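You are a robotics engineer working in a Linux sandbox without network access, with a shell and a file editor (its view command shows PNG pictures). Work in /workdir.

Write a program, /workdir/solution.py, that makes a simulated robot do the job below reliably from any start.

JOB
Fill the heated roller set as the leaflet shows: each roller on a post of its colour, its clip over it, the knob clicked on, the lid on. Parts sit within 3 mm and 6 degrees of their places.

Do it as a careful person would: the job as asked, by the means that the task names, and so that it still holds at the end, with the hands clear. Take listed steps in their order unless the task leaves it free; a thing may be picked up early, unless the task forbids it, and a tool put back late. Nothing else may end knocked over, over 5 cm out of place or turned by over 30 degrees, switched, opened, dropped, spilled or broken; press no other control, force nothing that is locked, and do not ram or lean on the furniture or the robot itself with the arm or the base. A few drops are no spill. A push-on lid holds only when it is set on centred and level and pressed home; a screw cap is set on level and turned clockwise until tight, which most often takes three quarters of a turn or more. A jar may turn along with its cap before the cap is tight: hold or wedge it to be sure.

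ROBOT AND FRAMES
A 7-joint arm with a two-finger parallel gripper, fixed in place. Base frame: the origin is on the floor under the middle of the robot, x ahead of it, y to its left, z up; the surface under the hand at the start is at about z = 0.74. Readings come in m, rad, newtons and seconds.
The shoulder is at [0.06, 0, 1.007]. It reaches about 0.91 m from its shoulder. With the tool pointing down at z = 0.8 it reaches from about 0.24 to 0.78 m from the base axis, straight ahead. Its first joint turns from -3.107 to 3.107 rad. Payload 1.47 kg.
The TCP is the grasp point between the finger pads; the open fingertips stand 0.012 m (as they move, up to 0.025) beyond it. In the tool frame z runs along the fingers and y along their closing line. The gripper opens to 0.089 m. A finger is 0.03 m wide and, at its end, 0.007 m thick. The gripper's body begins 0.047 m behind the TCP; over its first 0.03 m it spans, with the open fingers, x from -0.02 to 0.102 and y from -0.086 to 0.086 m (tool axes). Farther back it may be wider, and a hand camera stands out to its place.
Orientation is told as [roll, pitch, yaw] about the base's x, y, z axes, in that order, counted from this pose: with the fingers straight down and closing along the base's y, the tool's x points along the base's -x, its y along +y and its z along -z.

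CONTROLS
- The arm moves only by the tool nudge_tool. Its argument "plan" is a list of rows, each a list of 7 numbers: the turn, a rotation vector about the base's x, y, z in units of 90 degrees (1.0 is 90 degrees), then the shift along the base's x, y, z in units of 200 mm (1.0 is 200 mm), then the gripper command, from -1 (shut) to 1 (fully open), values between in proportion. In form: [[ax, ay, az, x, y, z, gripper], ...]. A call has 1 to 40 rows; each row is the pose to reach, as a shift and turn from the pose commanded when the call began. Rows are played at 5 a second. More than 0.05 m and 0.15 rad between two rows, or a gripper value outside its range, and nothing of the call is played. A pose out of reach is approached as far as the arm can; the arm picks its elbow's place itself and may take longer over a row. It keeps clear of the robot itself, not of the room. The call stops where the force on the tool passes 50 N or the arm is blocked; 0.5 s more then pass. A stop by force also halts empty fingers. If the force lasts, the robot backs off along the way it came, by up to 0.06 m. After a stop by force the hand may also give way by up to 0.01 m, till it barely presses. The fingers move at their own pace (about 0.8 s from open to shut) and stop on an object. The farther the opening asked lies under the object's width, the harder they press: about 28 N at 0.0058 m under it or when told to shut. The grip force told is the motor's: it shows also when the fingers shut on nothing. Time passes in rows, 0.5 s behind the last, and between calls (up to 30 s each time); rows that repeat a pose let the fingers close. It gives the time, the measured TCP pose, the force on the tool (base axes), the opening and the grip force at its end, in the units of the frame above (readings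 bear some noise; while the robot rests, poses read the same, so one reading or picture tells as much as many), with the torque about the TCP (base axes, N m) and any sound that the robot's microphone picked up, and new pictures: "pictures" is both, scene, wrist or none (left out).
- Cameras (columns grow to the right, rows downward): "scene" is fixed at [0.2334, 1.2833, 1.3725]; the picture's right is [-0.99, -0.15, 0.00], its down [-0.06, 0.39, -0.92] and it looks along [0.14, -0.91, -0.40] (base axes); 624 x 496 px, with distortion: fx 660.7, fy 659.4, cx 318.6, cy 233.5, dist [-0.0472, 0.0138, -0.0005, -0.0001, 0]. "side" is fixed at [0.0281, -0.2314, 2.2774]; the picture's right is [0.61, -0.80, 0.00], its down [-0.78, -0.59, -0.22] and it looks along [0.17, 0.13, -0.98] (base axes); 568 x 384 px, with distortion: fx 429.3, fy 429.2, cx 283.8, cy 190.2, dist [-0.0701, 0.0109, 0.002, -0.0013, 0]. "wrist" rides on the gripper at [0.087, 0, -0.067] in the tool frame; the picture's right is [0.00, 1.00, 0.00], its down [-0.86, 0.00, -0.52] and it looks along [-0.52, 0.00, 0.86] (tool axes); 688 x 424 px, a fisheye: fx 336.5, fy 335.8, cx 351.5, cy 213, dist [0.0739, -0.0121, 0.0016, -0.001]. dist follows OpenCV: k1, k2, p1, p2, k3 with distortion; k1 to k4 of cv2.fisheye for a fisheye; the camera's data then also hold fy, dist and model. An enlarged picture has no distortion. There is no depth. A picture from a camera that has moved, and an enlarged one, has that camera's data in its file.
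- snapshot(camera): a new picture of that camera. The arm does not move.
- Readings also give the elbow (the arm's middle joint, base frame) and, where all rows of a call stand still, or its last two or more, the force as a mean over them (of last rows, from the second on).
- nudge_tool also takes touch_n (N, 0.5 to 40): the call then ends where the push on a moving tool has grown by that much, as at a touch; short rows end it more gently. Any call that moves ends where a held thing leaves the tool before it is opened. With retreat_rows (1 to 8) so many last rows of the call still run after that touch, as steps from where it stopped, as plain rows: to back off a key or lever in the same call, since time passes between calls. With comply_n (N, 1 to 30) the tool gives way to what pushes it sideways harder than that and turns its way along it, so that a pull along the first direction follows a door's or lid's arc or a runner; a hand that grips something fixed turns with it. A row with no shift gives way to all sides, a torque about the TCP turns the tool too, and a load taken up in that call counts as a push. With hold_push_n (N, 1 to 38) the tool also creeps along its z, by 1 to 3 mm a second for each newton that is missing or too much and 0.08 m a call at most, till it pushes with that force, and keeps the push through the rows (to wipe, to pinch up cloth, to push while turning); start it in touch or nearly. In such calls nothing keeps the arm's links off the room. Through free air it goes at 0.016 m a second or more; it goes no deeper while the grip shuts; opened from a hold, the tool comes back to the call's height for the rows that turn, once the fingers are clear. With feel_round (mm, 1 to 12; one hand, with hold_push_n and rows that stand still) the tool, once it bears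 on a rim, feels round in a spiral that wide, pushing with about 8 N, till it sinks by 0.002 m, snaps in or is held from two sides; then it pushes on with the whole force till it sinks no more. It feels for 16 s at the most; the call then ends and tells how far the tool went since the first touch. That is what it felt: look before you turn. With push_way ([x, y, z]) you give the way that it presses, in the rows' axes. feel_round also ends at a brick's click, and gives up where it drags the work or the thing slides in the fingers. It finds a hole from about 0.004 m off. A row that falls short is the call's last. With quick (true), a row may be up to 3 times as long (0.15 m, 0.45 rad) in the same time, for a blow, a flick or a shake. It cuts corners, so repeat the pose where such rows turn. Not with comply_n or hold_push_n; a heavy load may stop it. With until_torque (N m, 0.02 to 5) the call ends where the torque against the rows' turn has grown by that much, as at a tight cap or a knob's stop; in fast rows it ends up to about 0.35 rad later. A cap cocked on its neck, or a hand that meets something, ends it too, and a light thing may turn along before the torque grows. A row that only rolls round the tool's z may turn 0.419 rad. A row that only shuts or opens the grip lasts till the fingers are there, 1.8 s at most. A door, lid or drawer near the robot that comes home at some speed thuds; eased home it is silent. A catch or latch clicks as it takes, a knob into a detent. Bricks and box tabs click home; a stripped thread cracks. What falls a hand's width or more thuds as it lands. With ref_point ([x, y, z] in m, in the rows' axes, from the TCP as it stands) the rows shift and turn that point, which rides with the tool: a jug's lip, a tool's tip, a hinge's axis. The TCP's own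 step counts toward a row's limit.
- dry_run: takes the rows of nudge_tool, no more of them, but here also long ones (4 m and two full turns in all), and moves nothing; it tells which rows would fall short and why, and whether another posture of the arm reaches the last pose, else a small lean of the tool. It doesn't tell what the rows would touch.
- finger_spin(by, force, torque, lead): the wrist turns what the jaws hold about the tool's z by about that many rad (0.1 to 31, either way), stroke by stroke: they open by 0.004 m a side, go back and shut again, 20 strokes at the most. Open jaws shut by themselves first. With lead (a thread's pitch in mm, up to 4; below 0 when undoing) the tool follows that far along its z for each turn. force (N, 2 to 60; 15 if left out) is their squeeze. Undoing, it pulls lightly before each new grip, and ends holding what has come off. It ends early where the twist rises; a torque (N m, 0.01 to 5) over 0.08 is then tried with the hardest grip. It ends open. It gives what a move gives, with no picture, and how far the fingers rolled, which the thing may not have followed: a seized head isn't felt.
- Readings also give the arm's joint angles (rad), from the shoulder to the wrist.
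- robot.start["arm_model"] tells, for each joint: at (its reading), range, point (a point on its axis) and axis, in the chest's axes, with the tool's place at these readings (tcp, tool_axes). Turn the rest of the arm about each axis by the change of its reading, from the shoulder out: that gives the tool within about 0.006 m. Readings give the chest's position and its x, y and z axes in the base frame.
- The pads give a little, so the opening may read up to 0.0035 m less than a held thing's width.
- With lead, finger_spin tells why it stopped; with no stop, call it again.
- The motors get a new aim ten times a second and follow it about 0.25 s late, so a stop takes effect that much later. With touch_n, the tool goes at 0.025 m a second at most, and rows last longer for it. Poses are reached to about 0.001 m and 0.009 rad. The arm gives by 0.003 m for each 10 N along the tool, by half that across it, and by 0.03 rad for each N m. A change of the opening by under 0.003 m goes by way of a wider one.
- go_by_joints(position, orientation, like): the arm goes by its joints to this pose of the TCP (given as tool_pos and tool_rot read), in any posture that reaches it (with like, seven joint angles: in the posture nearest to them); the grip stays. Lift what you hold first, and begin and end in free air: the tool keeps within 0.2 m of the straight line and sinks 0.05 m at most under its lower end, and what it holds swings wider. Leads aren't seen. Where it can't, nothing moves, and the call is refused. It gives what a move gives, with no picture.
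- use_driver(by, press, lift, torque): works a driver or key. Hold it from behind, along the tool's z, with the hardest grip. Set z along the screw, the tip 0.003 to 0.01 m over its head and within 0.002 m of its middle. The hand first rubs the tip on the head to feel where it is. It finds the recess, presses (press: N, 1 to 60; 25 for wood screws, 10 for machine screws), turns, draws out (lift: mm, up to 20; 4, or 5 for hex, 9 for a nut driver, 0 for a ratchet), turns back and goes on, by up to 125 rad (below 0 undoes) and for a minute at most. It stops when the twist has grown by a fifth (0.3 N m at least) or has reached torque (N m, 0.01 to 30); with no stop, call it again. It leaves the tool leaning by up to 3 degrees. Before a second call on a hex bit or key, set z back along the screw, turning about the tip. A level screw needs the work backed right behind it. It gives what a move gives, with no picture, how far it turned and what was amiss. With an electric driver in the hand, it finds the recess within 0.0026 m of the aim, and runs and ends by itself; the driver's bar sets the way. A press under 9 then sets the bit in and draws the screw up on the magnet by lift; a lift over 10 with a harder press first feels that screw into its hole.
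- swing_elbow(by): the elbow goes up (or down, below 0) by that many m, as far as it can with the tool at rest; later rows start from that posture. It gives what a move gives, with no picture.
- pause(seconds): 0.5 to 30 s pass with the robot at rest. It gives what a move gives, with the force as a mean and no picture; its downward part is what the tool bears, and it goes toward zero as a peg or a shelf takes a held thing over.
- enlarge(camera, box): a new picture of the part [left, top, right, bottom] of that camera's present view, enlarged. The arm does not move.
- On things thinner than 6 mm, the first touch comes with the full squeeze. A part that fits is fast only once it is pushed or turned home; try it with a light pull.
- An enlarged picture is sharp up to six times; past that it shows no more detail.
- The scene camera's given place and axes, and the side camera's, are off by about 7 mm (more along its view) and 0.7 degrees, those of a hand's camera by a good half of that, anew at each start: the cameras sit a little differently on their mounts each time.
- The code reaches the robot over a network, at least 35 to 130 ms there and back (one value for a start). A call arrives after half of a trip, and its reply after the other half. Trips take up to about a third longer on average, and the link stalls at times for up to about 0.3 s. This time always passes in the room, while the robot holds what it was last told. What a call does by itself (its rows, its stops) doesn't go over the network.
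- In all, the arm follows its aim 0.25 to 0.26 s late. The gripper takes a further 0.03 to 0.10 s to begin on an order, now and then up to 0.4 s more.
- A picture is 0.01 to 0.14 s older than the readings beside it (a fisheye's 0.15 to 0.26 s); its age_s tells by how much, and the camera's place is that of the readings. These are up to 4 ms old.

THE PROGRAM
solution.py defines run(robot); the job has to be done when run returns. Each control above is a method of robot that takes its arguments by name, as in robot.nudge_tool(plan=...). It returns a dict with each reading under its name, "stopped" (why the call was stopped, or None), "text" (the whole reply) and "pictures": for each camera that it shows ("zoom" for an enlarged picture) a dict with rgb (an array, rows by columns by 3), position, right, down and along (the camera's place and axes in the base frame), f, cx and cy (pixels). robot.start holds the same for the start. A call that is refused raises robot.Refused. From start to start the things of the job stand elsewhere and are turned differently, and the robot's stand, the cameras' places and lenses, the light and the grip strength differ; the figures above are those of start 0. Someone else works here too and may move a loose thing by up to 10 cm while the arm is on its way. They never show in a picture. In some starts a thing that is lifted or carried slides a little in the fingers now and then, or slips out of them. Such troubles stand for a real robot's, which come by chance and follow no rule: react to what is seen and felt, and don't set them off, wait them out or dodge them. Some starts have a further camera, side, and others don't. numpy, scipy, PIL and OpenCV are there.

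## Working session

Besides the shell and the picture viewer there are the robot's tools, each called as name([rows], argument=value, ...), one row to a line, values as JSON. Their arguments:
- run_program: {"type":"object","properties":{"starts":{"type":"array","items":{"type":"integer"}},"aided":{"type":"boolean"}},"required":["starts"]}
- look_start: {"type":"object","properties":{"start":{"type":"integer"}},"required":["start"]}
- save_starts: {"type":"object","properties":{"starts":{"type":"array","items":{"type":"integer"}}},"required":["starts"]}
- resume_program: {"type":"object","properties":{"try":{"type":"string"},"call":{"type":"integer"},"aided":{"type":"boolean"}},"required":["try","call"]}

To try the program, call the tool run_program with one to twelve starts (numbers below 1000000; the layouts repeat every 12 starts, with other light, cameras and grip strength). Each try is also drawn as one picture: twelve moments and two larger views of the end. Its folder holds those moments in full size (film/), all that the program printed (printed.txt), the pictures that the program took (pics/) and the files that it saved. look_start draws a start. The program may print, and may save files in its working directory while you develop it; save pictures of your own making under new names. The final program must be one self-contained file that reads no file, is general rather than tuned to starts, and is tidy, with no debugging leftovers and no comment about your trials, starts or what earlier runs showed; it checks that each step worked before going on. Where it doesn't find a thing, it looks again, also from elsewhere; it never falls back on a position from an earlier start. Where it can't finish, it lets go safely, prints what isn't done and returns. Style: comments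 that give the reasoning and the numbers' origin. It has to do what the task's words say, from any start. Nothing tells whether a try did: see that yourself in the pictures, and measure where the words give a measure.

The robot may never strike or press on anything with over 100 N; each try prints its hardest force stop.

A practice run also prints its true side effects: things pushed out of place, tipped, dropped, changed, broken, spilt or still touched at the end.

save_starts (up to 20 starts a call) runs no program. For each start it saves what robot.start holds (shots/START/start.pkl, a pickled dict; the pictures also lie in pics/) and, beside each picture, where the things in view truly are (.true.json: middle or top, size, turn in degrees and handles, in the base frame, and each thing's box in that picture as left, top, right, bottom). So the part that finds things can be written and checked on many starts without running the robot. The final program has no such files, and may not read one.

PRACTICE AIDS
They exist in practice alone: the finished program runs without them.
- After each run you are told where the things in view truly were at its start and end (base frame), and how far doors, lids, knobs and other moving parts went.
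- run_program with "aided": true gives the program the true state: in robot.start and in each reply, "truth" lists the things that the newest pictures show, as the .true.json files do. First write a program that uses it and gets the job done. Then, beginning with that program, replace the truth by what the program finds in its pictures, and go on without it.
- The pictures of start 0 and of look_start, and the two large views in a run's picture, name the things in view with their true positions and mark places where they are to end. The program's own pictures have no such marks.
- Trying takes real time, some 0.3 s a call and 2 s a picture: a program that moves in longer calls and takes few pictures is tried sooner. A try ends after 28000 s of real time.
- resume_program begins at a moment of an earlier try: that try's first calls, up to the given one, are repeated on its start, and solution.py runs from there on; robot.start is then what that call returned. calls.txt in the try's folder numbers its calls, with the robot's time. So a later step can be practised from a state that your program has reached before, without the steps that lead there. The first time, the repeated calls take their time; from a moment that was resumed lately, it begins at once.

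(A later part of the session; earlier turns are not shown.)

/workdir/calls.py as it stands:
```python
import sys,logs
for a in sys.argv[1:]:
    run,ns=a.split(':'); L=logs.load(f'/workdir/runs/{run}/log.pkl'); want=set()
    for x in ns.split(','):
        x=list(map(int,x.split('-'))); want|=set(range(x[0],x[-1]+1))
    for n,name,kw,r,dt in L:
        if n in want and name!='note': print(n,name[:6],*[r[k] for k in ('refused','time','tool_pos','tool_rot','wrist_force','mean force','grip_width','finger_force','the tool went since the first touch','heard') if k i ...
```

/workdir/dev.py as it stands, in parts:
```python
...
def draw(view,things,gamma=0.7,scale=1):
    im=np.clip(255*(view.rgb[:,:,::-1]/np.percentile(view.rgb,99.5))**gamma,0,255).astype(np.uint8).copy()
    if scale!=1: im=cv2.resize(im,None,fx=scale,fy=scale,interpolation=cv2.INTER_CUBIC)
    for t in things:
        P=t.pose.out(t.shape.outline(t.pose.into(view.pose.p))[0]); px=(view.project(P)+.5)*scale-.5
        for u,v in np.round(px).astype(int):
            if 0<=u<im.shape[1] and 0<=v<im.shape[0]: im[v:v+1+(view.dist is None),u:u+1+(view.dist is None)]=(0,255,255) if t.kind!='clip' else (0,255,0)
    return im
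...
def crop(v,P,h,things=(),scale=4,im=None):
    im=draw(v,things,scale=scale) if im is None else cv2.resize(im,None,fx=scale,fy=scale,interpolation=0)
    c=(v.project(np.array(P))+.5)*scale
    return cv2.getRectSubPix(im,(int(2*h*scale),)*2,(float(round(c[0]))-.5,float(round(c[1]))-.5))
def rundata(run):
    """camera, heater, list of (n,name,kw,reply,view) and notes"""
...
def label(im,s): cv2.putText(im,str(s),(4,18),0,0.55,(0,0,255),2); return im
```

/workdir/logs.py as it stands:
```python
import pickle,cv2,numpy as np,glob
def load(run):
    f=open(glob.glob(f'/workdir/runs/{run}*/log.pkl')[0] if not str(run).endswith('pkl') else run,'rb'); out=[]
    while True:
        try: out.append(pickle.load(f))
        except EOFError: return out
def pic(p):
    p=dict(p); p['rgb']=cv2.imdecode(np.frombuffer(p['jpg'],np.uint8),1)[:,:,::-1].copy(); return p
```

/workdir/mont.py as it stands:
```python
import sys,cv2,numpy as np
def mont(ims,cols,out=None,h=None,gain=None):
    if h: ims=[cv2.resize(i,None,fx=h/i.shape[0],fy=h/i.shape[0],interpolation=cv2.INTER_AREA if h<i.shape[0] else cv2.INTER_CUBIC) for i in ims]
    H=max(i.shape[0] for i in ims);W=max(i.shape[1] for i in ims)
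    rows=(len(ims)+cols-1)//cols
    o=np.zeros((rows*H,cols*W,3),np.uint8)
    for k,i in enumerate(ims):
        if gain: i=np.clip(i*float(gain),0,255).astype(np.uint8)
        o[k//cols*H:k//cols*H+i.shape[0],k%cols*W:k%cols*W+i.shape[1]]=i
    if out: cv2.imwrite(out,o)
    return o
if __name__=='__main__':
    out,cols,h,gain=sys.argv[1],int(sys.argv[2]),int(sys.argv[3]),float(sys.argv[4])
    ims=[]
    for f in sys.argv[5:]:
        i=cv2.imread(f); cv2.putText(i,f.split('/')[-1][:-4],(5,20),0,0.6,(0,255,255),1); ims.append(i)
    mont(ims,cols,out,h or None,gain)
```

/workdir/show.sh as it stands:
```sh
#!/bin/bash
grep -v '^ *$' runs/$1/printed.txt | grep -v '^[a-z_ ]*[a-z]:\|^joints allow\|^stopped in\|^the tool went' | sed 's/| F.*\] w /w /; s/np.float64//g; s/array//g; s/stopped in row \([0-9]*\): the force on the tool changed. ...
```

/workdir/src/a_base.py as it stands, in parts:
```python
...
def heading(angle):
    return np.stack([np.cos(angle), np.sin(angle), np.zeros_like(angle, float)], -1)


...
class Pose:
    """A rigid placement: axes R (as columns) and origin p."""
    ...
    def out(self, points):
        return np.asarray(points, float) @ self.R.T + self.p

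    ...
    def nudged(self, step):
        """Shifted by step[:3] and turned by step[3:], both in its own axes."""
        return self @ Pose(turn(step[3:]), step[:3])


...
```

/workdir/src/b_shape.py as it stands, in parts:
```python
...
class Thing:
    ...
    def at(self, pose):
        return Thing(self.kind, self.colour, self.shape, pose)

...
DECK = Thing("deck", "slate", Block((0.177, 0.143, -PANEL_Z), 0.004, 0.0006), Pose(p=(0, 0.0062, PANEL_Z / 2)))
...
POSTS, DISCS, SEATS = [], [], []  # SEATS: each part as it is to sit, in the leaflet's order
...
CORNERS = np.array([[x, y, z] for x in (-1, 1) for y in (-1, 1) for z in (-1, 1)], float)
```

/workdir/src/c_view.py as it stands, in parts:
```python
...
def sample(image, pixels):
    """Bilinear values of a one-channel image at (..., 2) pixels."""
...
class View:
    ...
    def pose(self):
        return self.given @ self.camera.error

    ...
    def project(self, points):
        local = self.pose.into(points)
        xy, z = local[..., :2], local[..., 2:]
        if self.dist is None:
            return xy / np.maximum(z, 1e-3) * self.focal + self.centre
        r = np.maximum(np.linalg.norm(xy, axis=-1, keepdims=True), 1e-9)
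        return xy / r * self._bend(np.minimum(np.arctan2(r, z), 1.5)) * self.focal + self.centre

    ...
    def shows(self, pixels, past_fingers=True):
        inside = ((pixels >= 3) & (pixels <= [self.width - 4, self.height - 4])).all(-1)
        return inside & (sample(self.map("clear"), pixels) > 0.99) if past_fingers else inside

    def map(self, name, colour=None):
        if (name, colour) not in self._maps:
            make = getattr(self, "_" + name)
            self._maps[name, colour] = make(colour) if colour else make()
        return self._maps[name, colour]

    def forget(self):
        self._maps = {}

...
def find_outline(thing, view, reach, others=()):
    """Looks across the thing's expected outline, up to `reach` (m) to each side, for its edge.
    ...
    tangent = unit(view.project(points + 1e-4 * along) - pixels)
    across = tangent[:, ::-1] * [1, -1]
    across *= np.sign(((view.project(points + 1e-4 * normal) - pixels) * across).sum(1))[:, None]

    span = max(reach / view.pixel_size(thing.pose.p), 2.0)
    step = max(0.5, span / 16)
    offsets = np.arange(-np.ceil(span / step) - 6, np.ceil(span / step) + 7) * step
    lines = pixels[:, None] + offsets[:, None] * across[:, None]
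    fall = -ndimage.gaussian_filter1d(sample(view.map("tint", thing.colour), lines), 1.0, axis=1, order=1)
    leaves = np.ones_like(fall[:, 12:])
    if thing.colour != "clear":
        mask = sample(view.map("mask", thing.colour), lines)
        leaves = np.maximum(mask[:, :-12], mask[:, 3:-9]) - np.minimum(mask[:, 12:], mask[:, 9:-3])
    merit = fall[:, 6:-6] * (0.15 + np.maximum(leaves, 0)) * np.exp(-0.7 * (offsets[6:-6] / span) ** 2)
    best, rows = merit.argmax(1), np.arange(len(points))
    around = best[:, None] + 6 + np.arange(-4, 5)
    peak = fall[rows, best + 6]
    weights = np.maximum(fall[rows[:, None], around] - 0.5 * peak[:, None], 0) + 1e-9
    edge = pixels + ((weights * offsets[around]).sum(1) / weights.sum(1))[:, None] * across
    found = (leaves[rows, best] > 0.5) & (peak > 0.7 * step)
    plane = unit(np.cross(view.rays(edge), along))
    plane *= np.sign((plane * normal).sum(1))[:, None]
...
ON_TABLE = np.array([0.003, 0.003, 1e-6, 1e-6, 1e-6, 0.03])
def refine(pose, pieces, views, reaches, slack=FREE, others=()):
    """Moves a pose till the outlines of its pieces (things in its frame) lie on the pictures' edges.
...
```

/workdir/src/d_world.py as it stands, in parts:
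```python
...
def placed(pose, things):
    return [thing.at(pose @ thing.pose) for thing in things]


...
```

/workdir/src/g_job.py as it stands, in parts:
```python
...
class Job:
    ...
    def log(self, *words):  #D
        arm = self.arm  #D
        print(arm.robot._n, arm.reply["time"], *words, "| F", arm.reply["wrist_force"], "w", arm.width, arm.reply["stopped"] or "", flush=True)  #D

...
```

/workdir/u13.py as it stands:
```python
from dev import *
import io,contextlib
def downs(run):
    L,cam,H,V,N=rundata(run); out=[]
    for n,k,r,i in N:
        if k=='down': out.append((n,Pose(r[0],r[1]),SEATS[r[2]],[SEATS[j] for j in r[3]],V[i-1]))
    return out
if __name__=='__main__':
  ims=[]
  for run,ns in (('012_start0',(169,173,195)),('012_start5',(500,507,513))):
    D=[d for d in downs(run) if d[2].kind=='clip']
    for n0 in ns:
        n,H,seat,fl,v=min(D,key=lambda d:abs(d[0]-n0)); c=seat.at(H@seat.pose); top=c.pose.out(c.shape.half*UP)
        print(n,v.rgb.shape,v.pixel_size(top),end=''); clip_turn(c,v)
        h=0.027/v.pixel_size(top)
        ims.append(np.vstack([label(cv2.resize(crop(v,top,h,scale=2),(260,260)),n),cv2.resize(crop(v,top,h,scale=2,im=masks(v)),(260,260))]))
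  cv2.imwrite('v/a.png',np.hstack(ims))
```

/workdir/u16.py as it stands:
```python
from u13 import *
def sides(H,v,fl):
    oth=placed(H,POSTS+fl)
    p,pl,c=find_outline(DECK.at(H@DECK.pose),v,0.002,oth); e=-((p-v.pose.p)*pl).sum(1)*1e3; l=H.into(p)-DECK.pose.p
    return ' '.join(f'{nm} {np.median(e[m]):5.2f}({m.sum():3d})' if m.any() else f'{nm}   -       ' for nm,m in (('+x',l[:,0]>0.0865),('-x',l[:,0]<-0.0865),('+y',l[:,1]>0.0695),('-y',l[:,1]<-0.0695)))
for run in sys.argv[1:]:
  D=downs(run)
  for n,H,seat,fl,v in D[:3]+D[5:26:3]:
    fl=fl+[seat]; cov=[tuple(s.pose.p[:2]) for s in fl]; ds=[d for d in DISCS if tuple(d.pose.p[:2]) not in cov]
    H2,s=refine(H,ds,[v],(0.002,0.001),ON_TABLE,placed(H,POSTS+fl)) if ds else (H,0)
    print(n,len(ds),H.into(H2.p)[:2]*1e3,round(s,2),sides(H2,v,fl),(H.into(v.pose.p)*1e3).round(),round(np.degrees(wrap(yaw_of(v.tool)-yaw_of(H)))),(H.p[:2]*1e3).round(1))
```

View /workdir/v/a.png

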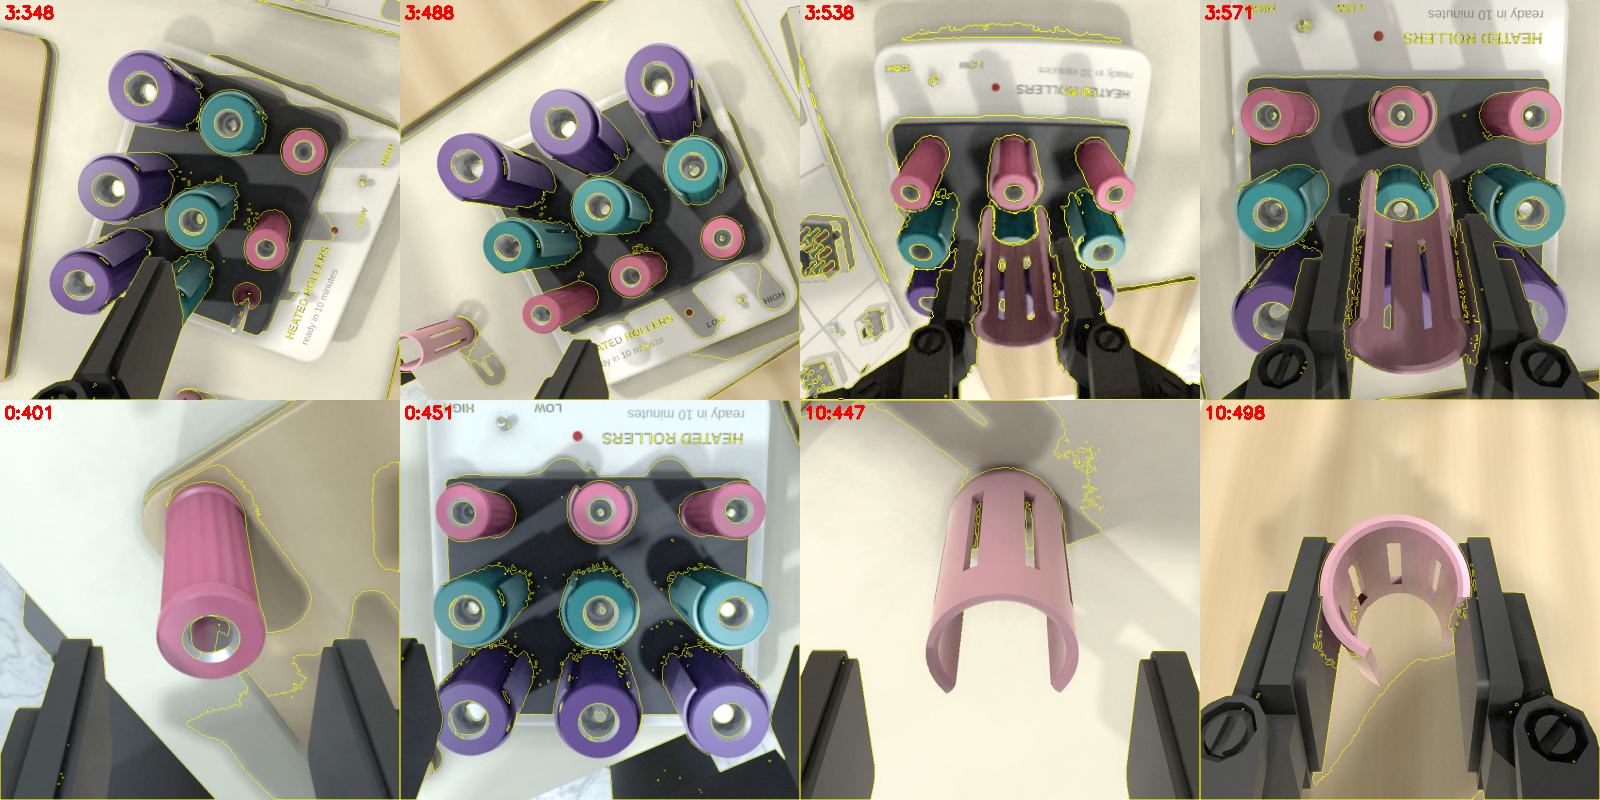

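```bash
cd /workdir && export OMP_NUM_THREADS=1 OPENBLAS_NUM_THREADS=1 && cat > u18.py <<'EOF'
from dev import *
# deck support in every view near the heater, at the true place and at false ones
def states(run):
    L,cam,H,V,N=rundata(run); fl=[]; out=[]; held=None
    ev={}
    for n,k,r,i in N:
        if k=='down': ev[i-1]=(Pose(r[0],r[1]),sorted(set(r[3]+[r[2]])))
    best=[]
    for i,v in enumerate(V):
        if i in ev: H,f=ev[i]; best=sorted(set(best+f))
        if v.n>70 and np.linalg.norm((v.pose.p-H.p)[:2])<0.17 and v.shows(v.project(H.out(DECK.pose.out(DECK.shape.half*CORNERS))),False).mean()>0.45: out.append((v,H,[SEATS[j] for j in best]))
    return out
def fit(v,H,fl):
    cov=[tuple(s.pose.p[:2]) for s in fl]; pieces=[DECK]+[d for d in DISCS if tuple(d.pose.p[:2]) not in cov]
    return refine(H,pieces,[v],(0.005,0.003,0.0015,0.001),ON_TABLE,placed(H,POSTS+fl))
if __name__=='__main__':
  rng=np.random.default_rng(0)
  for run in sys.argv[1:]:
    S=[s for s in states(run) if len(s[2])>=12]; S=S[::max(1,len(S)//22)]
    a=[];b=[];d=[]
    for v,H,fl in S:
        P,s=fit(v,H,fl); a.append(s); d.append(np.linalg.norm(P.p-H.p)*1e3)
        H2=H.nudged([*(heading(rng.uniform(0,6.3))*rng.uniform(0.012,0.05)),0,0,0]); b.append(fit(v,H2,fl)[1]); v.forget()
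    print(run,'\n n  ',[v.n for v,_,_ in S],'\n sup',np.array(a),'\n off',np.array(d).round(1),'\n bad',np.array(b))
EOF
python u18.py 013_start3 013_start0
python - <<'EOF'
import re
p='/workdir/src/c_view.py'; s=open(p).read()
old=s[s.index('    fall = -ndimage.gaussian_filter1d(sample(view.map("tint", thing.colour), lines)'):s.index('    merit = fall[:, 6:-6]')]
new='''    tint = sample(view.map("tint", thing.colour), lines)
    fall = -ndimage.gaussian_filter1d(tint, 1.0, axis=1, order=1)
    if thing.colour == "clear":
        leaves = np.ones_like(fall[:, 12:])
    elif thing.colour == "slate":  # even in shadow, the rim is far brighter than the deck beside it
        leaves = 1.0 * (tint[:, 12:] < 1.4 * tint[:, :-12])
    else:
        mask = sample(view.map("mask", thing.colour), lines)
        leaves = np.maximum(mask[:, :-12], mask[:, 3:-9]) - np.minimum(mask[:, 12:], mask[:, 9:-3])
'''
open(p,'w').write(s.replace(old,new))
EOF
echo NEW; python u18.py 013_start3 013_start0 013_start10 013_start1
```

```text
013_start3 
 n   [307, 408, 494, 553, 599, 650, 701, 750, 803, 852, 906, 979, 1039, 1102, 1150, 1197, 1245, 1296, 1345, 1394, 1440, 1479, 1527, 1575] 
 sup [0.75 0.48 0.64 0.97 0.03 0.83 0.94 0.03 0.93 0.96 0.93 0.69 0.71 0.93 0.96 0.99 0.   0.94 0.91 0.95 0.   0.96 0.93 0.85] 
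 off [0.  0.5 0.3 0.  0.3 0.  0.  0.1 0.  0.  0.  0.  0.  0.  0.  0.  0.  0.  0.  0.  0.  0.1 0.  0. ] 
 bad [0.01 0.15 0.04 0.08 0.03 0.15 0.03 0.03 0.11 0.   0.54 0.06 0.13 0.48 0.   0.13 0.03 0.47 0.48 0.01 0.03 0.   0.05 0.1 ]
013_start0 
 n   [354, 366, 367, 375, 386, 387, 395, 408, 409, 417, 428, 429, 437, 451, 463, 472, 503, 507, 521, 525, 529, 533, 537, 541, 545, 548, 551, 554, 557, 561, 565, 568, 571, 574, 593, 639, 675] 
 sup [0.97 0.87 0.89 0.71 0.85 0.77 0.71 0.75 0.69 0.7  0.57 0.   0.61 0.6  0.51 0.6  0.74 0.59 0.66 0.79 0.82 0.77 0.69 0.76 0.37 0.8  0.33 0.79 0.46 0.56 0.39 0.78 0.3  0.78 0.82 0.82 0.78] 
 off [0.  0.3 0.2 0.  0.7 0.5 0.  0.8 0.6 0.6 0.7 0.  0.  0.  1.  0.  0.  0.1 0.  0.  0.  0.  0.  0.  0.6 0.3 0.4 0.3 0.  0.  0.4 0.4 0.4 0.2 0.3 0.5 0.3] 
 bad [0.   0.   0.04 0.04 0.04 0.23 0.07 0.   0.01 0.04 0.   0.07 0.08 0.28 0.1  0.09 0.36 0.   0.11 0.1  0.1  0.08 0.14 0.01 0.1  0.03 0.07 0.07 0.11 0.05 0.01 0.18 0.23 0.31 0.18 0.1  0.06]
NEW
013_start3 
 n   [307, 408, 494, 553, 599, 650, 701, 750, 803, 852, 906, 979, 1039, 1102, 1150, 1197, 1245, 1296, 1345, 1394, 1440, 1479, 1527, 1575] 
 sup [0.99 0.64 0.74 0.98 0.03 0.98 0.98 0.03 0.98 0.98 0.98 0.99 0.99 0.98 0.98 1.   0.07 0.98 0.97 1.   0.07 0.98 0.97 0.99] 
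 off [0.1 0.7 0.3 0.  0.3 0.  0.  0.1 0.  0.  0.  0.  0.  0.  0.  0.  0.2 0.  0.1 0.  0.  0.1 0.  0. ] 
 bad [0.01 0.2  0.02 0.21 0.   0.06 0.2  0.03 0.22 0.1  0.61 0.09 0.08 0.52 0.08 0.28 0.13 0.23 0.49 0.22 0.13 0.05 0.14 0.16]
013_start0 
 n   [354, 366, 367, 375, 386, 387, 395, 408, 409, 417, 428, 429, 437, 451, 463, 472, 503, 507, 521, 525, 529, 533, 537, 541, 545, 548, 551, 554, 557, 561, 565, 568, 571, 574, 593, 639, 675] 
 sup [1.   0.98 0.9  0.93 0.95 0.77 0.88 0.93 0.7  0.77 0.95 0.   0.65 0.63 0.86 0.75 0.75 0.95 0.99 1.   1.   1.   0.99 0.99 0.99 0.99 0.99 0.98 1.   0.99 0.99 0.99 0.99 0.98 0.97 1.   0.98] 
 off [0.1 0.4 0.2 0.1 0.8 0.5 0.1 0.8 0.6 0.7 0.8 0.  0.1 0.  1.4 0.1 0.  0.4 0.1 0.  0.  0.  0.  0.1 0.5 0.3 0.3 0.3 0.2 0.1 0.4 0.4 0.3 0.2 0.6 0.5 0.6] 
 bad [0.02 0.01 0.08 0.09 0.04 0.23 0.1  0.01 0.07 0.16 0.01 0.27 0.06 0.3  0.08 0.08 0.42 0.04 0.1  0.12 0.11 0.1  0.15 0.01 0.15 0.17 0.46 0.1  0.2  0.13 0.12 0.19 0.48 0.44 0.29 0.17 0.06]
013_start10 
 n   [340, 362, 382, 388, 398, 412, 432, 454, 463, 484, 523, 531, 539, 547, 555, 584, 599, 606, 612, 619, 626, 632, 639, 646, 652, 658, 664, 730, 758] 
 sup [0.99 0.99 1.   0.99 1.   1.   1.   1.   0.98 1.   0.97 0.98 0.98 0.97 0.96 0.97 0.97 0.99 0.99 0.96 0.99 0.99 0.97 0.99 0.99 0.99 0.99 0.99 0.97] 
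 off [0.  0.1 0.3 0.5 0.2 0.5 0.4 0.6 0.  0.  0.  0.  0.  0.  0.  0.6 0.2 0.8 0.5 0.  0.5 0.3 0.  0.3 0.6 0.5 0.3 0.6 0.4] 
 bad [0.04 0.21 0.04 0.18 0.06 0.09 0.14 0.13 0.09 0.01 0.1  0.15 0.15 0.18 0.53 0.15 0.07 0.1  0.09 0.25 0.15 0.4  0.15 0.14 0.05 0.03 0.13 0.21 0.07]
013_start1 
 n   [339, 381, 407, 419, 476, 505, 565, 586, 602, 632, 648, 664, 702, 718, 757, 773, 802, 816, 831, 843, 856, 875, 893, 915, 932, 961, 1041] 
 sup [1.   0.99 0.66 0.66 1.   0.98 1.   0.99 0.98 0.99 0.92 0.98 0.99 0.99 0.98 0.99 0.2  0.38 0.66 0.68 0.17 0.21 0.7  0.14 0.45 0.9  0.89] 
 off [0.  0.  0.4 0.4 0.8 0.  0.4 0.  0.  0.  0.  0.1 0.  0.  0.  0.  0.4 0.4 1.  0.8 0.  0.1 1.6 0.1 0.4 1.  0.9] 
 bad [0.02 0.12 0.06 0.14 0.09 0.2  0.3  0.28 0.44 0.34 0.15 0.09 0.11 0.54 0.5  0.21 0.02 0.   0.   0.   0.   0.   0.   0.01 0.   0.07 0.34]
```

```bash
cd /workdir && export OMP_NUM_THREADS=1 OPENBLAS_NUM_THREADS=1 && cat > u19.py <<'EOF'
from u18 import *
ims=[]
for a in sys.argv[1:]:
    run,ns=a.split(':'); S=states(run)
    for n in map(int,ns.split(',')):
        v,H,fl=min(S,key=lambda s:abs(s[0].n-n)); P,s=fit(v,H,fl); im=draw(v,[DECK.at(P@DECK.pose)])
        p,pl,c=find_outline(DECK.at(P@DECK.pose),v,0.001,placed(P,POSTS+fl)); e=((p-v.pose.p)*pl).sum(1)
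        for (x,y),ee in zip(v.project(p),e): cv2.circle(im,(int(x),int(y)),3,(0,255,0) if abs(ee)<0.0009 else (0,0,255),-1)
        print(v.n,v.rgb.shape,c,len(p),s)
        if v.dist is not None: im=im[:,132:556]
        ims.append(label(cv2.resize(im,(520,520)),v.n))
cv2.imwrite('v/a.png',np.hstack(ims))
EOF
python u19.py 013_start3:408,494 013_start0:451
```

```text
408 (688, 688, 3) 133 122 0.6359447004608295
494 (688, 688, 3) 128 122 0.7368421052631579
451 (688, 688, 3) 99 94 0.6262626262626263
```

View /workdir/v/a.png

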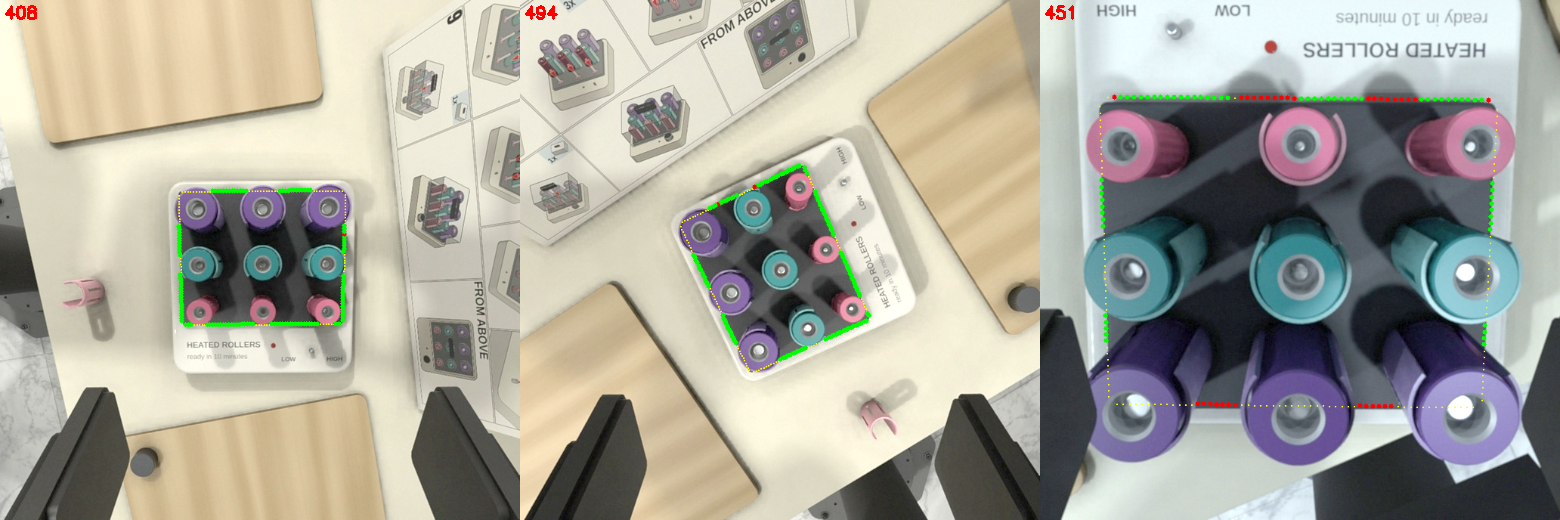

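```bash
cd /workdir && export OMP_NUM_THREADS=1 OPENBLAS_NUM_THREADS=1 && python - <<'EOF'
p='/workdir/src/c_view.py'; s=open(p).read()
s=s.replace('''    elif thing.colour == "slate":  # even in shadow, the rim is far brighter than the deck beside it
        leaves = 1.0 * (tint[:, 12:] < 1.4 * tint[:, :-12])
''','''    elif thing.colour == "slate":  # a step out of the dark; a shadow's edge on the rim is a lighter one
        leaves = (tint[:, 12:] < 1.4 * tint[:, :-12]) * (255 / (12 - tint[:, 6:-6])) ** 1.5
''')
open(p,'w').write(s)
EOF
python u18.py 013_start3 013_start0 013_start10 013_start2 | grep -v "^ n"; python u16.py 013_start0 013_start10 | cut -c1-100
```

```text
013_start3 
 sup [0.99 0.65 0.74 0.98 0.03 0.98 0.98 0.03 0.98 0.98 0.98 0.99 0.99 0.98 0.98 1.   0.07 0.98 0.97 1.   0.07 0.98 0.97 0.99] 
 off [0.1 0.7 0.3 0.  0.3 0.  0.  0.1 0.  0.  0.  0.  0.  0.  0.  0.  0.2 0.  0.1 0.  0.  0.1 0.  0. ] 
 bad [0.01 0.23 0.04 0.22 0.   0.06 0.02 0.   0.21 0.08 0.61 0.09 0.11 0.52 0.04 0.13 0.13 0.49 0.49 0.23 0.07 0.05 0.12 0.17]
013_start0 
 sup [1.   0.98 0.9  0.95 0.97 0.77 0.94 0.94 0.7  0.78 0.95 0.   0.99 0.95 0.86 0.99 0.99 0.95 0.99 1.   1.   1.   0.99 0.99 0.99 0.99 0.99 0.98 1.   1.   0.99 0.99 0.99 0.98 0.97 1.   0.97] 
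 off [0.1 0.5 0.2 0.1 0.9 0.5 0.1 0.7 0.6 0.6 0.8 0.  1.6 1.6 1.4 1.6 1.3 0.4 0.1 0.  0.  0.  0.  0.1 0.5 0.3 0.4 0.3 0.2 0.1 0.4 0.4 0.3 0.2 0.4 0.5 0.4] 
 bad [0.02 0.01 0.06 0.09 0.04 0.23 0.1  0.01 0.07 0.15 0.01 0.17 0.09 0.46 0.07 0.06 0.42 0.05 0.1  0.12 0.09 0.1  0.19 0.01 0.16 0.15 0.46 0.12 0.18 0.12 0.12 0.19 0.48 0.44 0.19 0.17 0.06]
013_start10 
 sup [1.   0.99 1.   0.99 1.   1.   1.   1.   0.98 1.   0.97 0.99 0.99 0.97 0.96 1.   0.97 0.99 0.99 0.97 0.99 0.99 0.97 0.99 0.99 0.99 0.99 0.99 0.97] 
 off [0.  0.1 0.3 0.4 0.2 0.5 0.4 0.6 0.  0.  0.  0.  0.  0.  0.  0.6 0.2 0.8 0.5 0.  0.5 0.3 0.  0.3 0.6 0.5 0.3 0.5 0.4] 
 bad [0.05 0.2  0.05 0.19 0.05 0.08 0.14 0.13 0.08 0.01 0.1  0.18 0.15 0.16 0.53 0.16 0.05 0.35 0.09 0.24 0.16 0.41 0.15 0.14 0.06 0.05 0.11 0.21 0.06]
013_start2 
 sup [1.   0.99 1.   1.   1.   1.   0.98 1.   0.99 1.   0.98 0.98 0.99 1.   0.99 0.99 1.   1.   0.97 0.99 1.   0.99 1.   0.98 0.98 0.96 0.99 0.98 0.99 0.97 1.   1.   0.93 0.98 0.98 0.99 0.98 0.86 0.24
 0.31] 
 off [0.  0.6 0.1 0.4 0.2 0.6 0.2 1.  0.1 0.8 0.1 0.4 0.6 0.  0.  0.1 0.  0.  0.1 0.2 0.  0.1 0.1 0.5 0.7 3.5 0.1 0.5 0.1 0.2 0.  0.  0.  0.1 0.  0.1 0.2 1.  1.8 1.1] 
 bad [0.02 0.06 0.19 0.05 0.07 0.06 0.48 0.05 0.46 0.11 0.12 0.04 0.   0.47 0.48 0.19 0.32 0.21 0.14 0.07 0.15 0.06 0.09 0.34 0.18 0.16 0.55 0.16 0.05 0.34 0.1  0.12 0.12 0.1  0.15 0.23 0.58 0.19 0.01
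 0.02]
77 8 [0.04 0.01] 1.0 +x -0.13( 46) -x  0.04( 39) +y  0.00( 58) -y -0.00( 45) [  8.  53. 245.] -135 [
98 7 [-0.05 -0.  ] 1.0 +x  0.32( 46) -x -0.02( 29) +y  0.04( 58) -y  0.06( 37) [ 68.  56. 245.] -112
121 6 [0.01 0.02] 1.0 +x -0.13(  2) -x  0.30( 46) +y  0.04( 58) -y  0.12( 36) [-65.  58. 244.] -24 [
196 6 [-0.04  0.04] 1.0 +x  0.11( 38) -x -0.13( 12) +y -0.09( 42) -y  0.02( 45) [ 52.  48. 245.] 60 
263 4 [-0.13  0.11] 1.0 +x  0.24( 40) -x -0.05( 16) +y -0.16( 14) -y  0.45( 52) [ 52.  -4. 245.] 67 
331 3 [-0.01  0.04] 1.0 +x   -        -x  0.23( 44) +y -0.08( 16) -y  0.37( 48) [-68.   6. 245.] 0 [
395 1 [-0.11  0.01] 1.0 +x  0.17( 46) -x  0.05(  7) +y -0.05( 11) -y  1.05( 54) [ 61. -37. 245.] -68
451 0 [0. 0.] 0 +x -0.04( 13) -x -0.03( 12) +y  1.68( 13) -y -0.74( 58) [  5. -38. 244.] -90 [377.9 
507 0 [0. 0.] 0 +x   -        -x -0.43( 44) +y  0.02( 49) -y  0.10( 21) [-63.  54. 245.] 1 [374.1 -5
529 0 [0. 0.] 0 +x  0.02( 38) -x  0.08(  8) +y  0.01( 37) -y  0.10( 22) [ 51.  50. 245.] 45 [375.5 -
76 8 [0.03 0.02] 1.0 +x -0.05( 44) -x  0.12( 44) +y  0.08( 58) -y  0.18( 44) [ -1.  49. 246.] -45 [5
96 7 [0.05 0.03] 1.0 +x -0.10( 33) -x  0.29( 46) +y  0.10( 58) -y  0.23( 46) [-58.  50. 246.] 22 [50
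116 6 [-0.05 -0.02] 1.0 +x  0.38( 46) -x  0.09( 23) +y  0.16( 54) -y  0.30( 45) [ 62.  51. 246.] 45 
201 6 [-0.02  0.02] 1.0 +x  0.11( 30) -x  0.07( 30) +y  0.07( 45) -y  0.21( 44) [  1.  54. 246.] 120
257 4 [0.01 0.04] 1.0 +x  0.06( 25) -x  0.39( 42) +y -0.08( 16) -y  0.36( 56) [-58.   2. 246.] 90 [5
319 3 [-0.11  0.12] 1.0 +x  0.24( 42) -x  0.09( 17) +y -0.12( 10) -y  0.30( 58) [ 57.  -1. 246.] -91
379 1 [-0.02  0.06] 1.0 +x  0.07( 17) -x  0.13( 45) +y  0.01( 11) -y  0.37( 58) [-57. -43. 246.] 67 
388 1 [-0.05 -0.01] 1.0 +x  0.16( 46) -x -0.01( 16) +y -0.19( 10) -y  0.44( 55) [ 62. -44. 246.] 67 
463 0 [0. 0.] 0 +x  0.03( 14) -x  0.02( 14) +y  0.18( 13) -y  0.01( 58) [  3. -42. 246.] 90 [503.7 -
527 0 [0. 0.] 0 +x  0.20(  8) -x  0.01( 42) +y -0.01( 46) -y  0.26( 13) [-57.  52. 246.] 90 [504.4 -
```

```bash
cd /workdir && export OMP_NUM_THREADS=1 OPENBLAS_NUM_THREADS=1 && cat > u20.py <<'EOF'
from u13 import *
D=downs('013_start0'); ims=[]
for n0 in (395,451):
    n,H,seat,fl,v=min(D,key=lambda d:abs(d[0]-n0))
    for x in (-0.04,0.04):
        P=H.out([x,DECK.pose.p[1]-DECK.shape.half[1],0]); ims.append(crop(v,P,40,[DECK.at(H@DECK.pose)],scale=5))
        line=H.out([x,DECK.pose.p[1]-DECK.shape.half[1],0]+np.arange(3,-5.1,-0.4)[:,None]*[0,1e-3,0])
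        print(n,x,(-sample(v.map('tint','slate'),v.project(line))).round())
cv2.imwrite('v/a.png',np.hstack(ims))
EOF
python u20.py
```

```text
395 -0.04 [30. 30. 31. 30. 28. 26. 24. 24. 28. 34. 43. 54. 64. 72. 78. 82. 85. 86. 87. 88. 90.]
395 0.04 [17. 17. 17. 16. 17. 17. 18. 20. 22. 24. 24. 25. 27. 31. 37. 44. 51. 56. 62. 68. 74.]
451 -0.04 [12. 13. 13. 15. 20. 24. 26. 27. 28. 28. 28. 28. 29. 30. 33. 38. 41. 42. 44. 47. 49.]
451 0.04 [ 14.  16.  23.  33.  40.  44.  49.  54.  58.  61.  66.  71.  79.  88.  95.  99. 102. 105. 108. 111. 113.]
```

View /workdir/v/a.png

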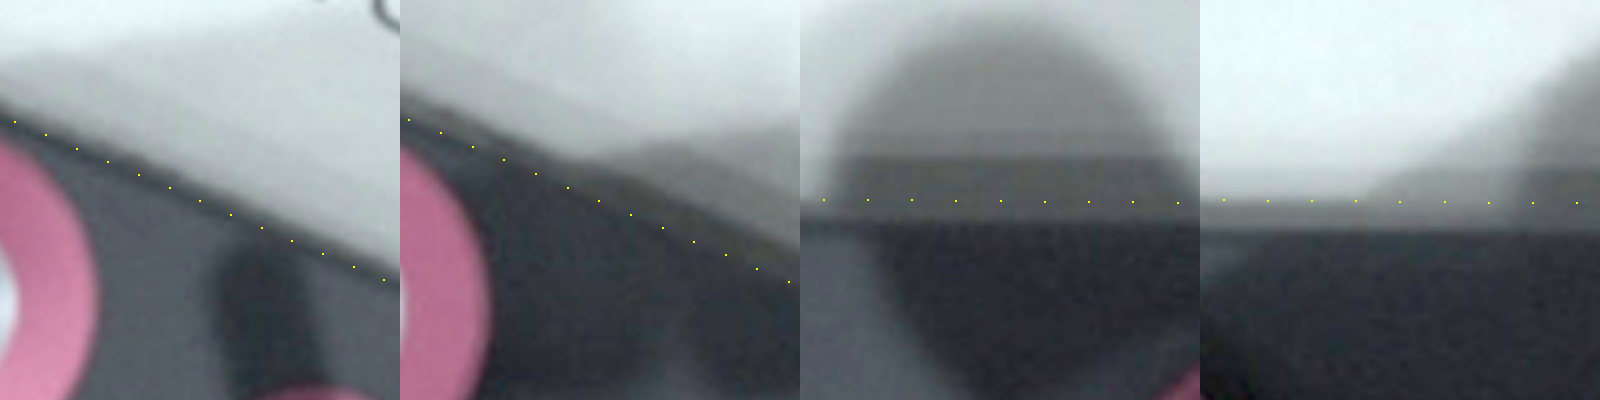

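```bash
cd /workdir && for r in 013_start2 013_start10 013_start1 013_start6; do echo == $r; ./show.sh $r 120 | awk '/PICK knob/{p=1} /PICK lid|inspected/{p=0} p' | grep -v "via\|heater" | head -60; done
```

```text
== 013_start2
511 819.4 PICK knob [ 0.404 -0.237  0.757] tilt 0 hand 0 cost 1.57 0.046 w 0.0887 
516 829.8 look [-0.1  0.2 -0.2] [ 0. -0. -0.] 0.65 w 0.046 
517 831.6 down [ 0.1 -0.3  1.5] w 0.046 
518 832.8 shut [-0.  -0.2  1.4] 0.03 w 0.0302 
519 834.4 landing ((0.22), (0.055), ([ 0.411, -0.103,  0.789])) w 0.0302 
523 837.3 in hand [0.5 0.1 0. ] [-0.   0.1 -0. ] 0.68 w 0.0302 
524 842.6 lowered [ 1.1 -1.3  7. ]  w 0.0302 TOUCH
525 846.8 felt [ 2.3 -0.1 -6.1]  w 0.0302 stopped in row 6: it sank and bears again, or is held from two sides; the comm
526 857.0 felt [ 0.8  1.  -5.3]  w 0.0302 stopped in row 6: it sank and bears again, or is held from two sides; the comm
528 860.8 landing ((0.2), (0.055), ([ 0.411, -0.103,  0.789])) w 0.0302 
532 863.0 in hand [-0.  0. -0.] [-0. -0.  0.] 0.0 w 0.0302 
533 868.6 lowered [ 0.9 -0.8  2.3]  w 0.0302 TOUCH
534 875.0 felt [ 0.1  0.9 -5.9]  w 0.0302 stopped in row 6: it sank and bears again, or is held from two sides; the comm
535 884.6 felt [-2.8  1.4 -6. ]  w 0.0302 stopped in row 6: it sank and bears again, or is held from two sides; the comm
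537 888.5 landing ((3.03), None, ([0.477, 0.236, 0.757])) w 0.0302 
540 892.3 in hand [-0. -0. -0.] [ 0. -0. -0.] 0.0 w 0.0302 
541 899.4 lowered [-0.9 -0.4 -4.6]  w 0.0302 
543 902.5 PICK knob [0.476 0.235 0.752] tilt 0 hand 0 cost 0.94 0.046 w 0.0459 
547 910.1 look [0.  1.1 5.8] [-14.1   8.2   0.9] 0.78 w 0.0459 
547 910.1 PICK knob [0.476 0.236 0.758] tilt 16 hand 16 cost 1.23 0.046 w 0.0459 
554 924.3 look [-1.2 -2.4  0.3] [ 7.6 -8.4  1.6] 0.66 w 0.0459 
554 924.3 PICK knob [0.475 0.234 0.758] tilt 7 hand 7 cost 1.02 0.046 w 0.0459 
560 936.5 look [4.1 0.4 3.7] [ 6.6  0.8 -0. ] 0.56 w 0.0459 
560 936.5 PICK knob [0.479 0.234 0.762] tilt 0 hand 0 cost 1.58 0.046 w 0.0459 
566 946.7 look [-3.8  0.1 -4.4] [0. 0. 0.] 0.62 w 0.0459 
566 946.7 PICK knob [0.475 0.235 0.757] tilt 0 hand 0 cost 1.58 0.046 w 0.0459 
572 957.4 look [0.6 0.3 0.5] [ 0. -0. -0.] 0.65 w 0.0459 
573 959.2 down [0.9 0.9 1.4] w 0.0459 
574 960.4 shut [0.8 0.9 1.6] 0.03 w 0.0302 
575 962.0 landing ((0.23), (0.055), ([ 0.411, -0.103,  0.789])) w 0.0302 
581 968.2 landing ((0.22), (0.055), ([ 0.406, -0.101,  0.789])) w 0.0302 
585 971.5 in hand [0.4 0.1 0.2] [-0.   0.1  0. ] 0.66 w 0.0302 
586 976.5 lowered [-1.5  0.3 10. ]  w 0.0302 TOUCH
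587 980.6 felt [ 2.2 -0.  -6.3]  w 0.0293 stopped in row 6: it sank and bears again, or is held from two sides; the comm
588 986.8 felt [ 2.2  0.1 -6.4] snap w 0.0293 stopped in row 6: it sank and bears again, or is held from two sides; the 
   ring 0.72 [ 0.1 -0.6] [ 0.  -0.7] 0.3 99
== 013_start10
573 864.0 PICK knob [ 0.289 -0.389  0.754] tilt 27 hand 27 cost 1.22 0.046 w 0.0888 
578 874.8 look [0.2 0.1 0.4] [0.5 2.7 0.3] 0.61 w 0.0459 
579 877.1 down [0.8 0.8 0.9] w 0.0459 
580 878.3 shut [0.8 0.7 1. ] 0.03 w 0.0301 
581 879.9 landing ((0.23), (0.055), ([ 0.409, -0.157,  0.788])) w 0.0301 
585 882.9 in hand [-1.6 -0.1 -0.1] [ 0.  -0.1 -0. ] 1.0 w 0.0301 
586 888.0 lowered [-0.6 -0.7  7.1]  w 0.0301 TOUCH
587 892.1 felt [-1.3  0.4 -6.6]  w 0.0296 stopped in row 6: it sank and bears again, or is held from two sides; the comm
588 900.3 felt [-1.7 -0.  -6.4] snap w 0.0296 stopped in row 6: it sank and bears again, or is held from two sides; the 
   ring 0.72 [-0.4  0.2] [-0.9  0.3] -0.5 100
== 013_start1
611 987.6 PICK knob [ 0.568 -0.061  0.757] tilt 0 hand 0 cost 1.59 0.046 w 0.0889 
616 999.5 look [ 0.3 -0.2  0.7] [-0.  0. -0.] 0.72 w 0.0457 
617 1001.4 down [-0.7  0.  -0.2] w 0.0457 
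618 1002.6 shut [-0.7  0.1 -0.1] 0.03 w 0.03 
619 1005.1 landing ((0.92), (0.055), ([0.426, 0.208, 0.789])) w 0.03 
623 1008.9 in hand [-0.4  0.1 -0.3] [-0.  0.  0.] 1.0 w 0.03 
624 1014.3 lowered [0.4 0.1 8.3]  w 0.03 TOUCH
625 1017.8 felt [-0.5  0.5  0.6] snap w 0.03 stopped in row 6: it sank and bears again, or is held from two sides; the c
   ring 0.72 [0.4 0.3] [0.5 0.2] -0.3 99
== 013_start6
550 864.9 PICK knob [0.644 0.085 0.757] tilt 0 hand 0 cost 1.58 0.046 w 0.0886 
555 875.9 look [ 1.2 -0.8  0.2] [-0.  0.  0.] 0.69 w 0.0458 
556 877.7 down [ 1.2 -1.6  2.2] w 0.0458 
557 878.9 shut [ 1.1 -1.6  2.1] 0.03 w 0.03 
558 880.4 landing ((0.22), (0.055), ([0.51 , 0.298, 0.789])) w 0.03 
562 883.8 in hand [-0.9  0.1 -0.9] [-0.  -0.3  0. ] 0.86 w 0.03 
563 889.0 lowered [1.5 0.1 8.6]  w 0.03 TOUCH
564 892.9 felt [0.3 0.1 0.7] snap w 0.0296 stopped in row 6: it sank and bears again, or is held from two sides; the com
   ring 0.71 [0.6 0.2] [0.3 1.2] -0.4 99
```

```bash
cd /workdir && python calls.py 013_start2:518,523-528,533-537,574,586-590 013_start10:580,586-590 013_start1:618,624-627 013_start6:557,563-566 | cut -c1-220; python - <<'EOF'
import logs
L=logs.load('/workdir/runs/013_start2/log.pkl')
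for n,name,kw,r,dt in L:
    if n in (525,526,588) and name!='note': print(r['text'][:900]); print()
EOF
```

```text
518 nudge_ 832.8 [0.4035, -0.2371, 0.7788] [0.0, 0.002, 2.288] [0.3, -0.5, -1.6] [-0.07, -0.12, 0.01] 0.0302 28.3 
523 enlarg 
524 nudge_ 842.6 [0.4114, -0.1041, 0.818] [0.0, 0.0, 3.124] [0.7, 1.4, -0.9] 0.0302 27.8 in row 4: the force on the tool changed by
525 nudge_ 846.8 [0.4126, -0.1029, 0.8049] [0.0, 0.0, 3.124] [0.8, -0.5, 0.1] [-1.63, 1.61, 10.55] 0.0302 27.9 [0.0004, 0.0008, -0.0126] in row 6: it sank and bears again, or is h
526 nudge_ 857.0 [0.4111, -0.1018, 0.8057] [-0.002, -0.001, 3.119] [-0.1, 0.1, 3.6] [-0.77, -0.44, 9.77] 0.0302 28.1 [-0.0013, 0.0012, 0.0008] in row 6: it sank and bears again, or is h
527 nudge_ 859.5 [0.4109, -0.1013, 0.8122] [-0.002, -0.001, 3.119] [0.1, 0.2, 0.7] 0.0302 27.9 
528 nudge_ 860.8 [0.4111, -0.1009, 0.9142] [-0.002, -0.001, 3.119] [0.6, -0.2, -0.4] 0.0302 27.6 
533 nudge_ 868.6 [0.4112, -0.1036, 0.8133] [-0.002, -0.001, 3.119] [-0.3, 0.3, 0.7] 0.0302 28.1 in row 4: the force on the tool changed by
534 nudge_ 875.0 [0.4104, -0.1019, 0.8051] [0.0, 0.0, 3.122] [-0.9, 1.4, 4.8] [-0.79, 2.85, 8.06] 0.0302 28.0 [-0.0007, 0.0019, -0.008] in row 6: it sank and bears again, or is h
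535 nudge_ 884.6 [0.4075, -0.1014, 0.805] [0.0, -0.002, 3.129] [-0.5, 0.2, 0.1] [-1.98, 0.54, 9.51] 0.0302 27.6 [-0.0035, 0.0008, 0.0002] in row 6: it sank and bears again, or is h
536 nudge_ 887.1 [0.4082, -0.1019, 0.8126] [0.0, 0.0, 3.129] [0.7, -0.3, -0.1] 0.0302 27.7 
537 nudge_ 888.5 [0.4066, -0.1006, 0.9152] [0.0, -0.002, 3.129] [0.0, 0.6, 0.7] 0.0302 28.3 
574 nudge_ 960.4 [0.4767, 0.2357, 0.7804] [0.004, 0.0, -2.845] [1.0, 0.4, 0.3] [-0.1, -0.04, 0.14] 0.0302 28.0 
586 nudge_ 976.5 [0.4049, -0.1009, 0.8214] [0.005, 0.0, 3.1] [-0.2, -0.1, 0.9] 0.0302 28.0 in row 4: the force on the tool changed by
587 nudge_ 980.6 [0.4086, -0.1012, 0.8051] [0.0, 0.0, 3.112] [-0.1, 0.2, 0.7] [-0.73, 0.25, 12.76] 0.0293 27.8 [0.0035, -0.0003, -0.0161] in row 6: it sank and bears again, or is h
588 nudge_ 986.8 [0.4086, -0.1011, 0.805] [-0.002, 0.0, 3.112] [-0.8, 1.3, 3.2] [-1.79, 0.34, 10.32] 0.0293 28.3 [-0.0002, 0.0002, 0.0] snap in row 6: it sank and bears again, or is h
589 nudge_ 987.8 [0.4086, -0.1011, 0.8049] [0.0, 0.0, 3.112] [0.6, 0.2, -0.1] [0.05, -0.11, 0.41] 0.0353 0.0 
590 nudge_ 989.6 [0.4096, -0.1012, 0.9095] [0.0, 0.0, 3.112] [-0.1, -0.3, -0.3] 0.0353 0.1 
580 nudge_ 878.3 [0.2809, -0.3885, 0.7766] [-0.091, 0.415, 2.944] [-0.6, -0.3, 0.3] [-0.05, -0.04, 0.11] 0.0301 27.7 
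586 nudge_ 888.0 [0.4104, -0.1566, 0.8188] [0.002, 0.0, -2.719] [-0.7, 0.4, -0.5] 0.0301 28.2 in row 4: the force on the tool changed by
587 nudge_ 892.1 [0.4097, -0.1555, 0.8051] [0.0, -0.002, -2.712] [-0.5, 0.8, 2.3] [-1.93, 1.16, 12.9] 0.0296 27.6 [-0.0007, 0.001, -0.0135] in row 6: it sank and bears again, or is h
588 nudge_ 900.3 [0.4093, -0.1559, 0.8053] [0.0, -0.003, -2.712] [0.2, 0.0, 0.6] [-1.46, 1.35, 9.56] 0.0296 27.9 [-0.0009, -0.0001, 0.0003] snap in row 6: it sank and bears again, or is h
589 nudge_ 901.3 [0.4098, -0.1563, 0.805] [0.0, -0.002, -2.712] [1.0, 1.3, 1.1] [-0.32, 0.01, 0.22] 0.0348 0.0 pop 
590 nudge_ 903.0 [0.4094, -0.1558, 0.9081] [0.002, -0.002, -2.712] [-0.7, 0.3, -0.4] 0.0348 0.1 
618 nudge_ 1002.6 [0.5671, -0.0613, 0.7781] [0.0, 0.0, -2.642] [-0.2, 0.6, -0.5] [0.11, 0.03, 0.2] 0.03 27.6 
624 nudge_ 1014.3 [0.4261, 0.2079, 0.8175] [0.0, 0.003, -1.459] [-0.1, -0.2, 0.3] 0.03 28.0 in row 4: the force on the tool changed by
625 nudge_ 1017.8 [0.4252, 0.2083, 0.8098] [0.002, 0.003, -1.461] [-0.8, 0.8, 1.2] [-2.96, -0.04, 8.62] 0.03 28.0 [-0.0011, 0.0005, -0.0075] snap in row 6: it sank and bears again, or is h
626 nudge_ 1019.6 [0.4245, 0.2099, 0.8098] [0.002, 0.003, -1.461] [0.3, -0.4, 0.4] [-0.16, 0.1, -0.06] 0.0343 0.1 
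627 nudge_ 1021.3 [0.424, 0.2092, 0.9103] [0.002, 0.005, -1.461] [0.1, 0.4, -0.3] 0.0343 0.0 
557 nudge_ 878.9 [0.6459, 0.083, 0.7799] [0.0, 0.001, -2.536] [-0.5, 0.4, -0.1] [-0.11, 0.0, 0.09] 0.03 28.0 
563 nudge_ 889.0 [0.5122, 0.2991, 0.8194] [-0.002, 0.0, -2.374] [0.1, 0.7, -0.5] 0.03 27.5 in row 4: the force on the tool changed by
564 nudge_ 892.9 [0.511, 0.2991, 0.8115] [-0.001, 0.005, -2.368] [-0.8, -0.4, 1.1] [-3.15, -1.43, 8.19] 0.0296 27.7 [-0.0015, -0.0003, -0.007] snap in row 6: it sank and bears again, or is h
565 nudge_ 894.6 [0.5103, 0.3006, 0.8116] [-0.001, 0.005, -2.368] [0.0, 0.8, -0.3] [-0.06, -0.15, 0.17] 0.0349 0.0 
566 nudge_ 896.1 [0.5093, 0.2997, 0.9092] [-0.001, 0.005, -2.367] [-0.4, -0.2, 1.2] 0.0349 0.1 
time: 846.8
tool_pos: [0.4126, -0.1029, 0.8049]
tool_rot: [0.0, 0.0, 3.124]
wrist_force: [0.8, -0.5, 0.1]
mean force: [-1.63, 1.61, 10.55]
moment: [0.0, 0.01, 0.01]
grip_width: 0.0302
finger_force: 27.9
joint angles: [-0.271, -0.028, -0.014, 2.613, -0.002, 0.557, -0.265]
elbow: [0.1043, -0.0129, 1.2991]
joints allow a turn about the tool's z of: [3.316, -2.793]
the tool went since the first touch: [0.0004, 0.0008, -0.0126]
chest position: [-0.0001, 0.0, 1.007]
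chest axes: [[1.0, 0.0, 0.0], [0.0, 1.0, 0.0], [0.0, 0.0, 1.0]]
stopped in row 6: it sank and bears again, or is held from two sides; the commanded pose is now the measured one

time: 857.0
tool_pos: [0.4111, -0.1018, 0.8057]
tool_rot: [-0.002, -0.001, 3.119]
wrist_force: [-0.1, 0.1, 3.6]
mean force: [-0.77, -0.44, 9.77]
moment: [0.01, 0.03, -0.01]
grip_width: 0.0302
finger_force: 28.1
joint angles: [-0.265, -0.033, -0.017, 2.615, 0.0, 0.562, -0.26]
elbow: [0.0987, -0.0125, 1.3039]
joints allow a turn about the tool's z of: [3.316, -2.793]
the tool went since the first touch: [-0.0013, 0.0012, 0.0008]
chest position: [-0.0002, 0.0, 1.007]
chest axes: [[1.0, 0.0, 0.0001], [0.0, 1.0, 0.0], [-0.0001, 0.0, 1.0]]
stopped in row 6: it sank and bears again, or is held from two sides; the commanded pose is now the measured one

time: 986.8
tool_pos: [0.4086, -0.1011, 0.805]
tool_rot: [-0.002, 0.0, 3.112]
wrist_force: [-0.8, 1.3, 3.2]
mean force: [-1.79, 0.34, 10.32]
moment: [-0.03, 0.01, 0.0]
grip_width: 0.0293
finger_force: 28.3
joint angles: [-0.264, -0.04, -0.019, 2.625, 0.0, 0.557, -0.253]
elbow: [0.0972, -0.0124, 1.3031]
joints allow a turn about the tool's z of: [3.316, -2.793]
the tool went since the first touch: [-0.0002, 0.0002, 0.0]
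chest position: [-0.0001, 0.0, 1.007]
chest axes: [[1.0, 0.0, 0.0], [0.0, 1.0, 0.0], [0.0, 0.0, 1.0]]
heard: snap
stopped in row 6: it sank and bears again, or is held from two sides; the commanded pose is now the measured one
```

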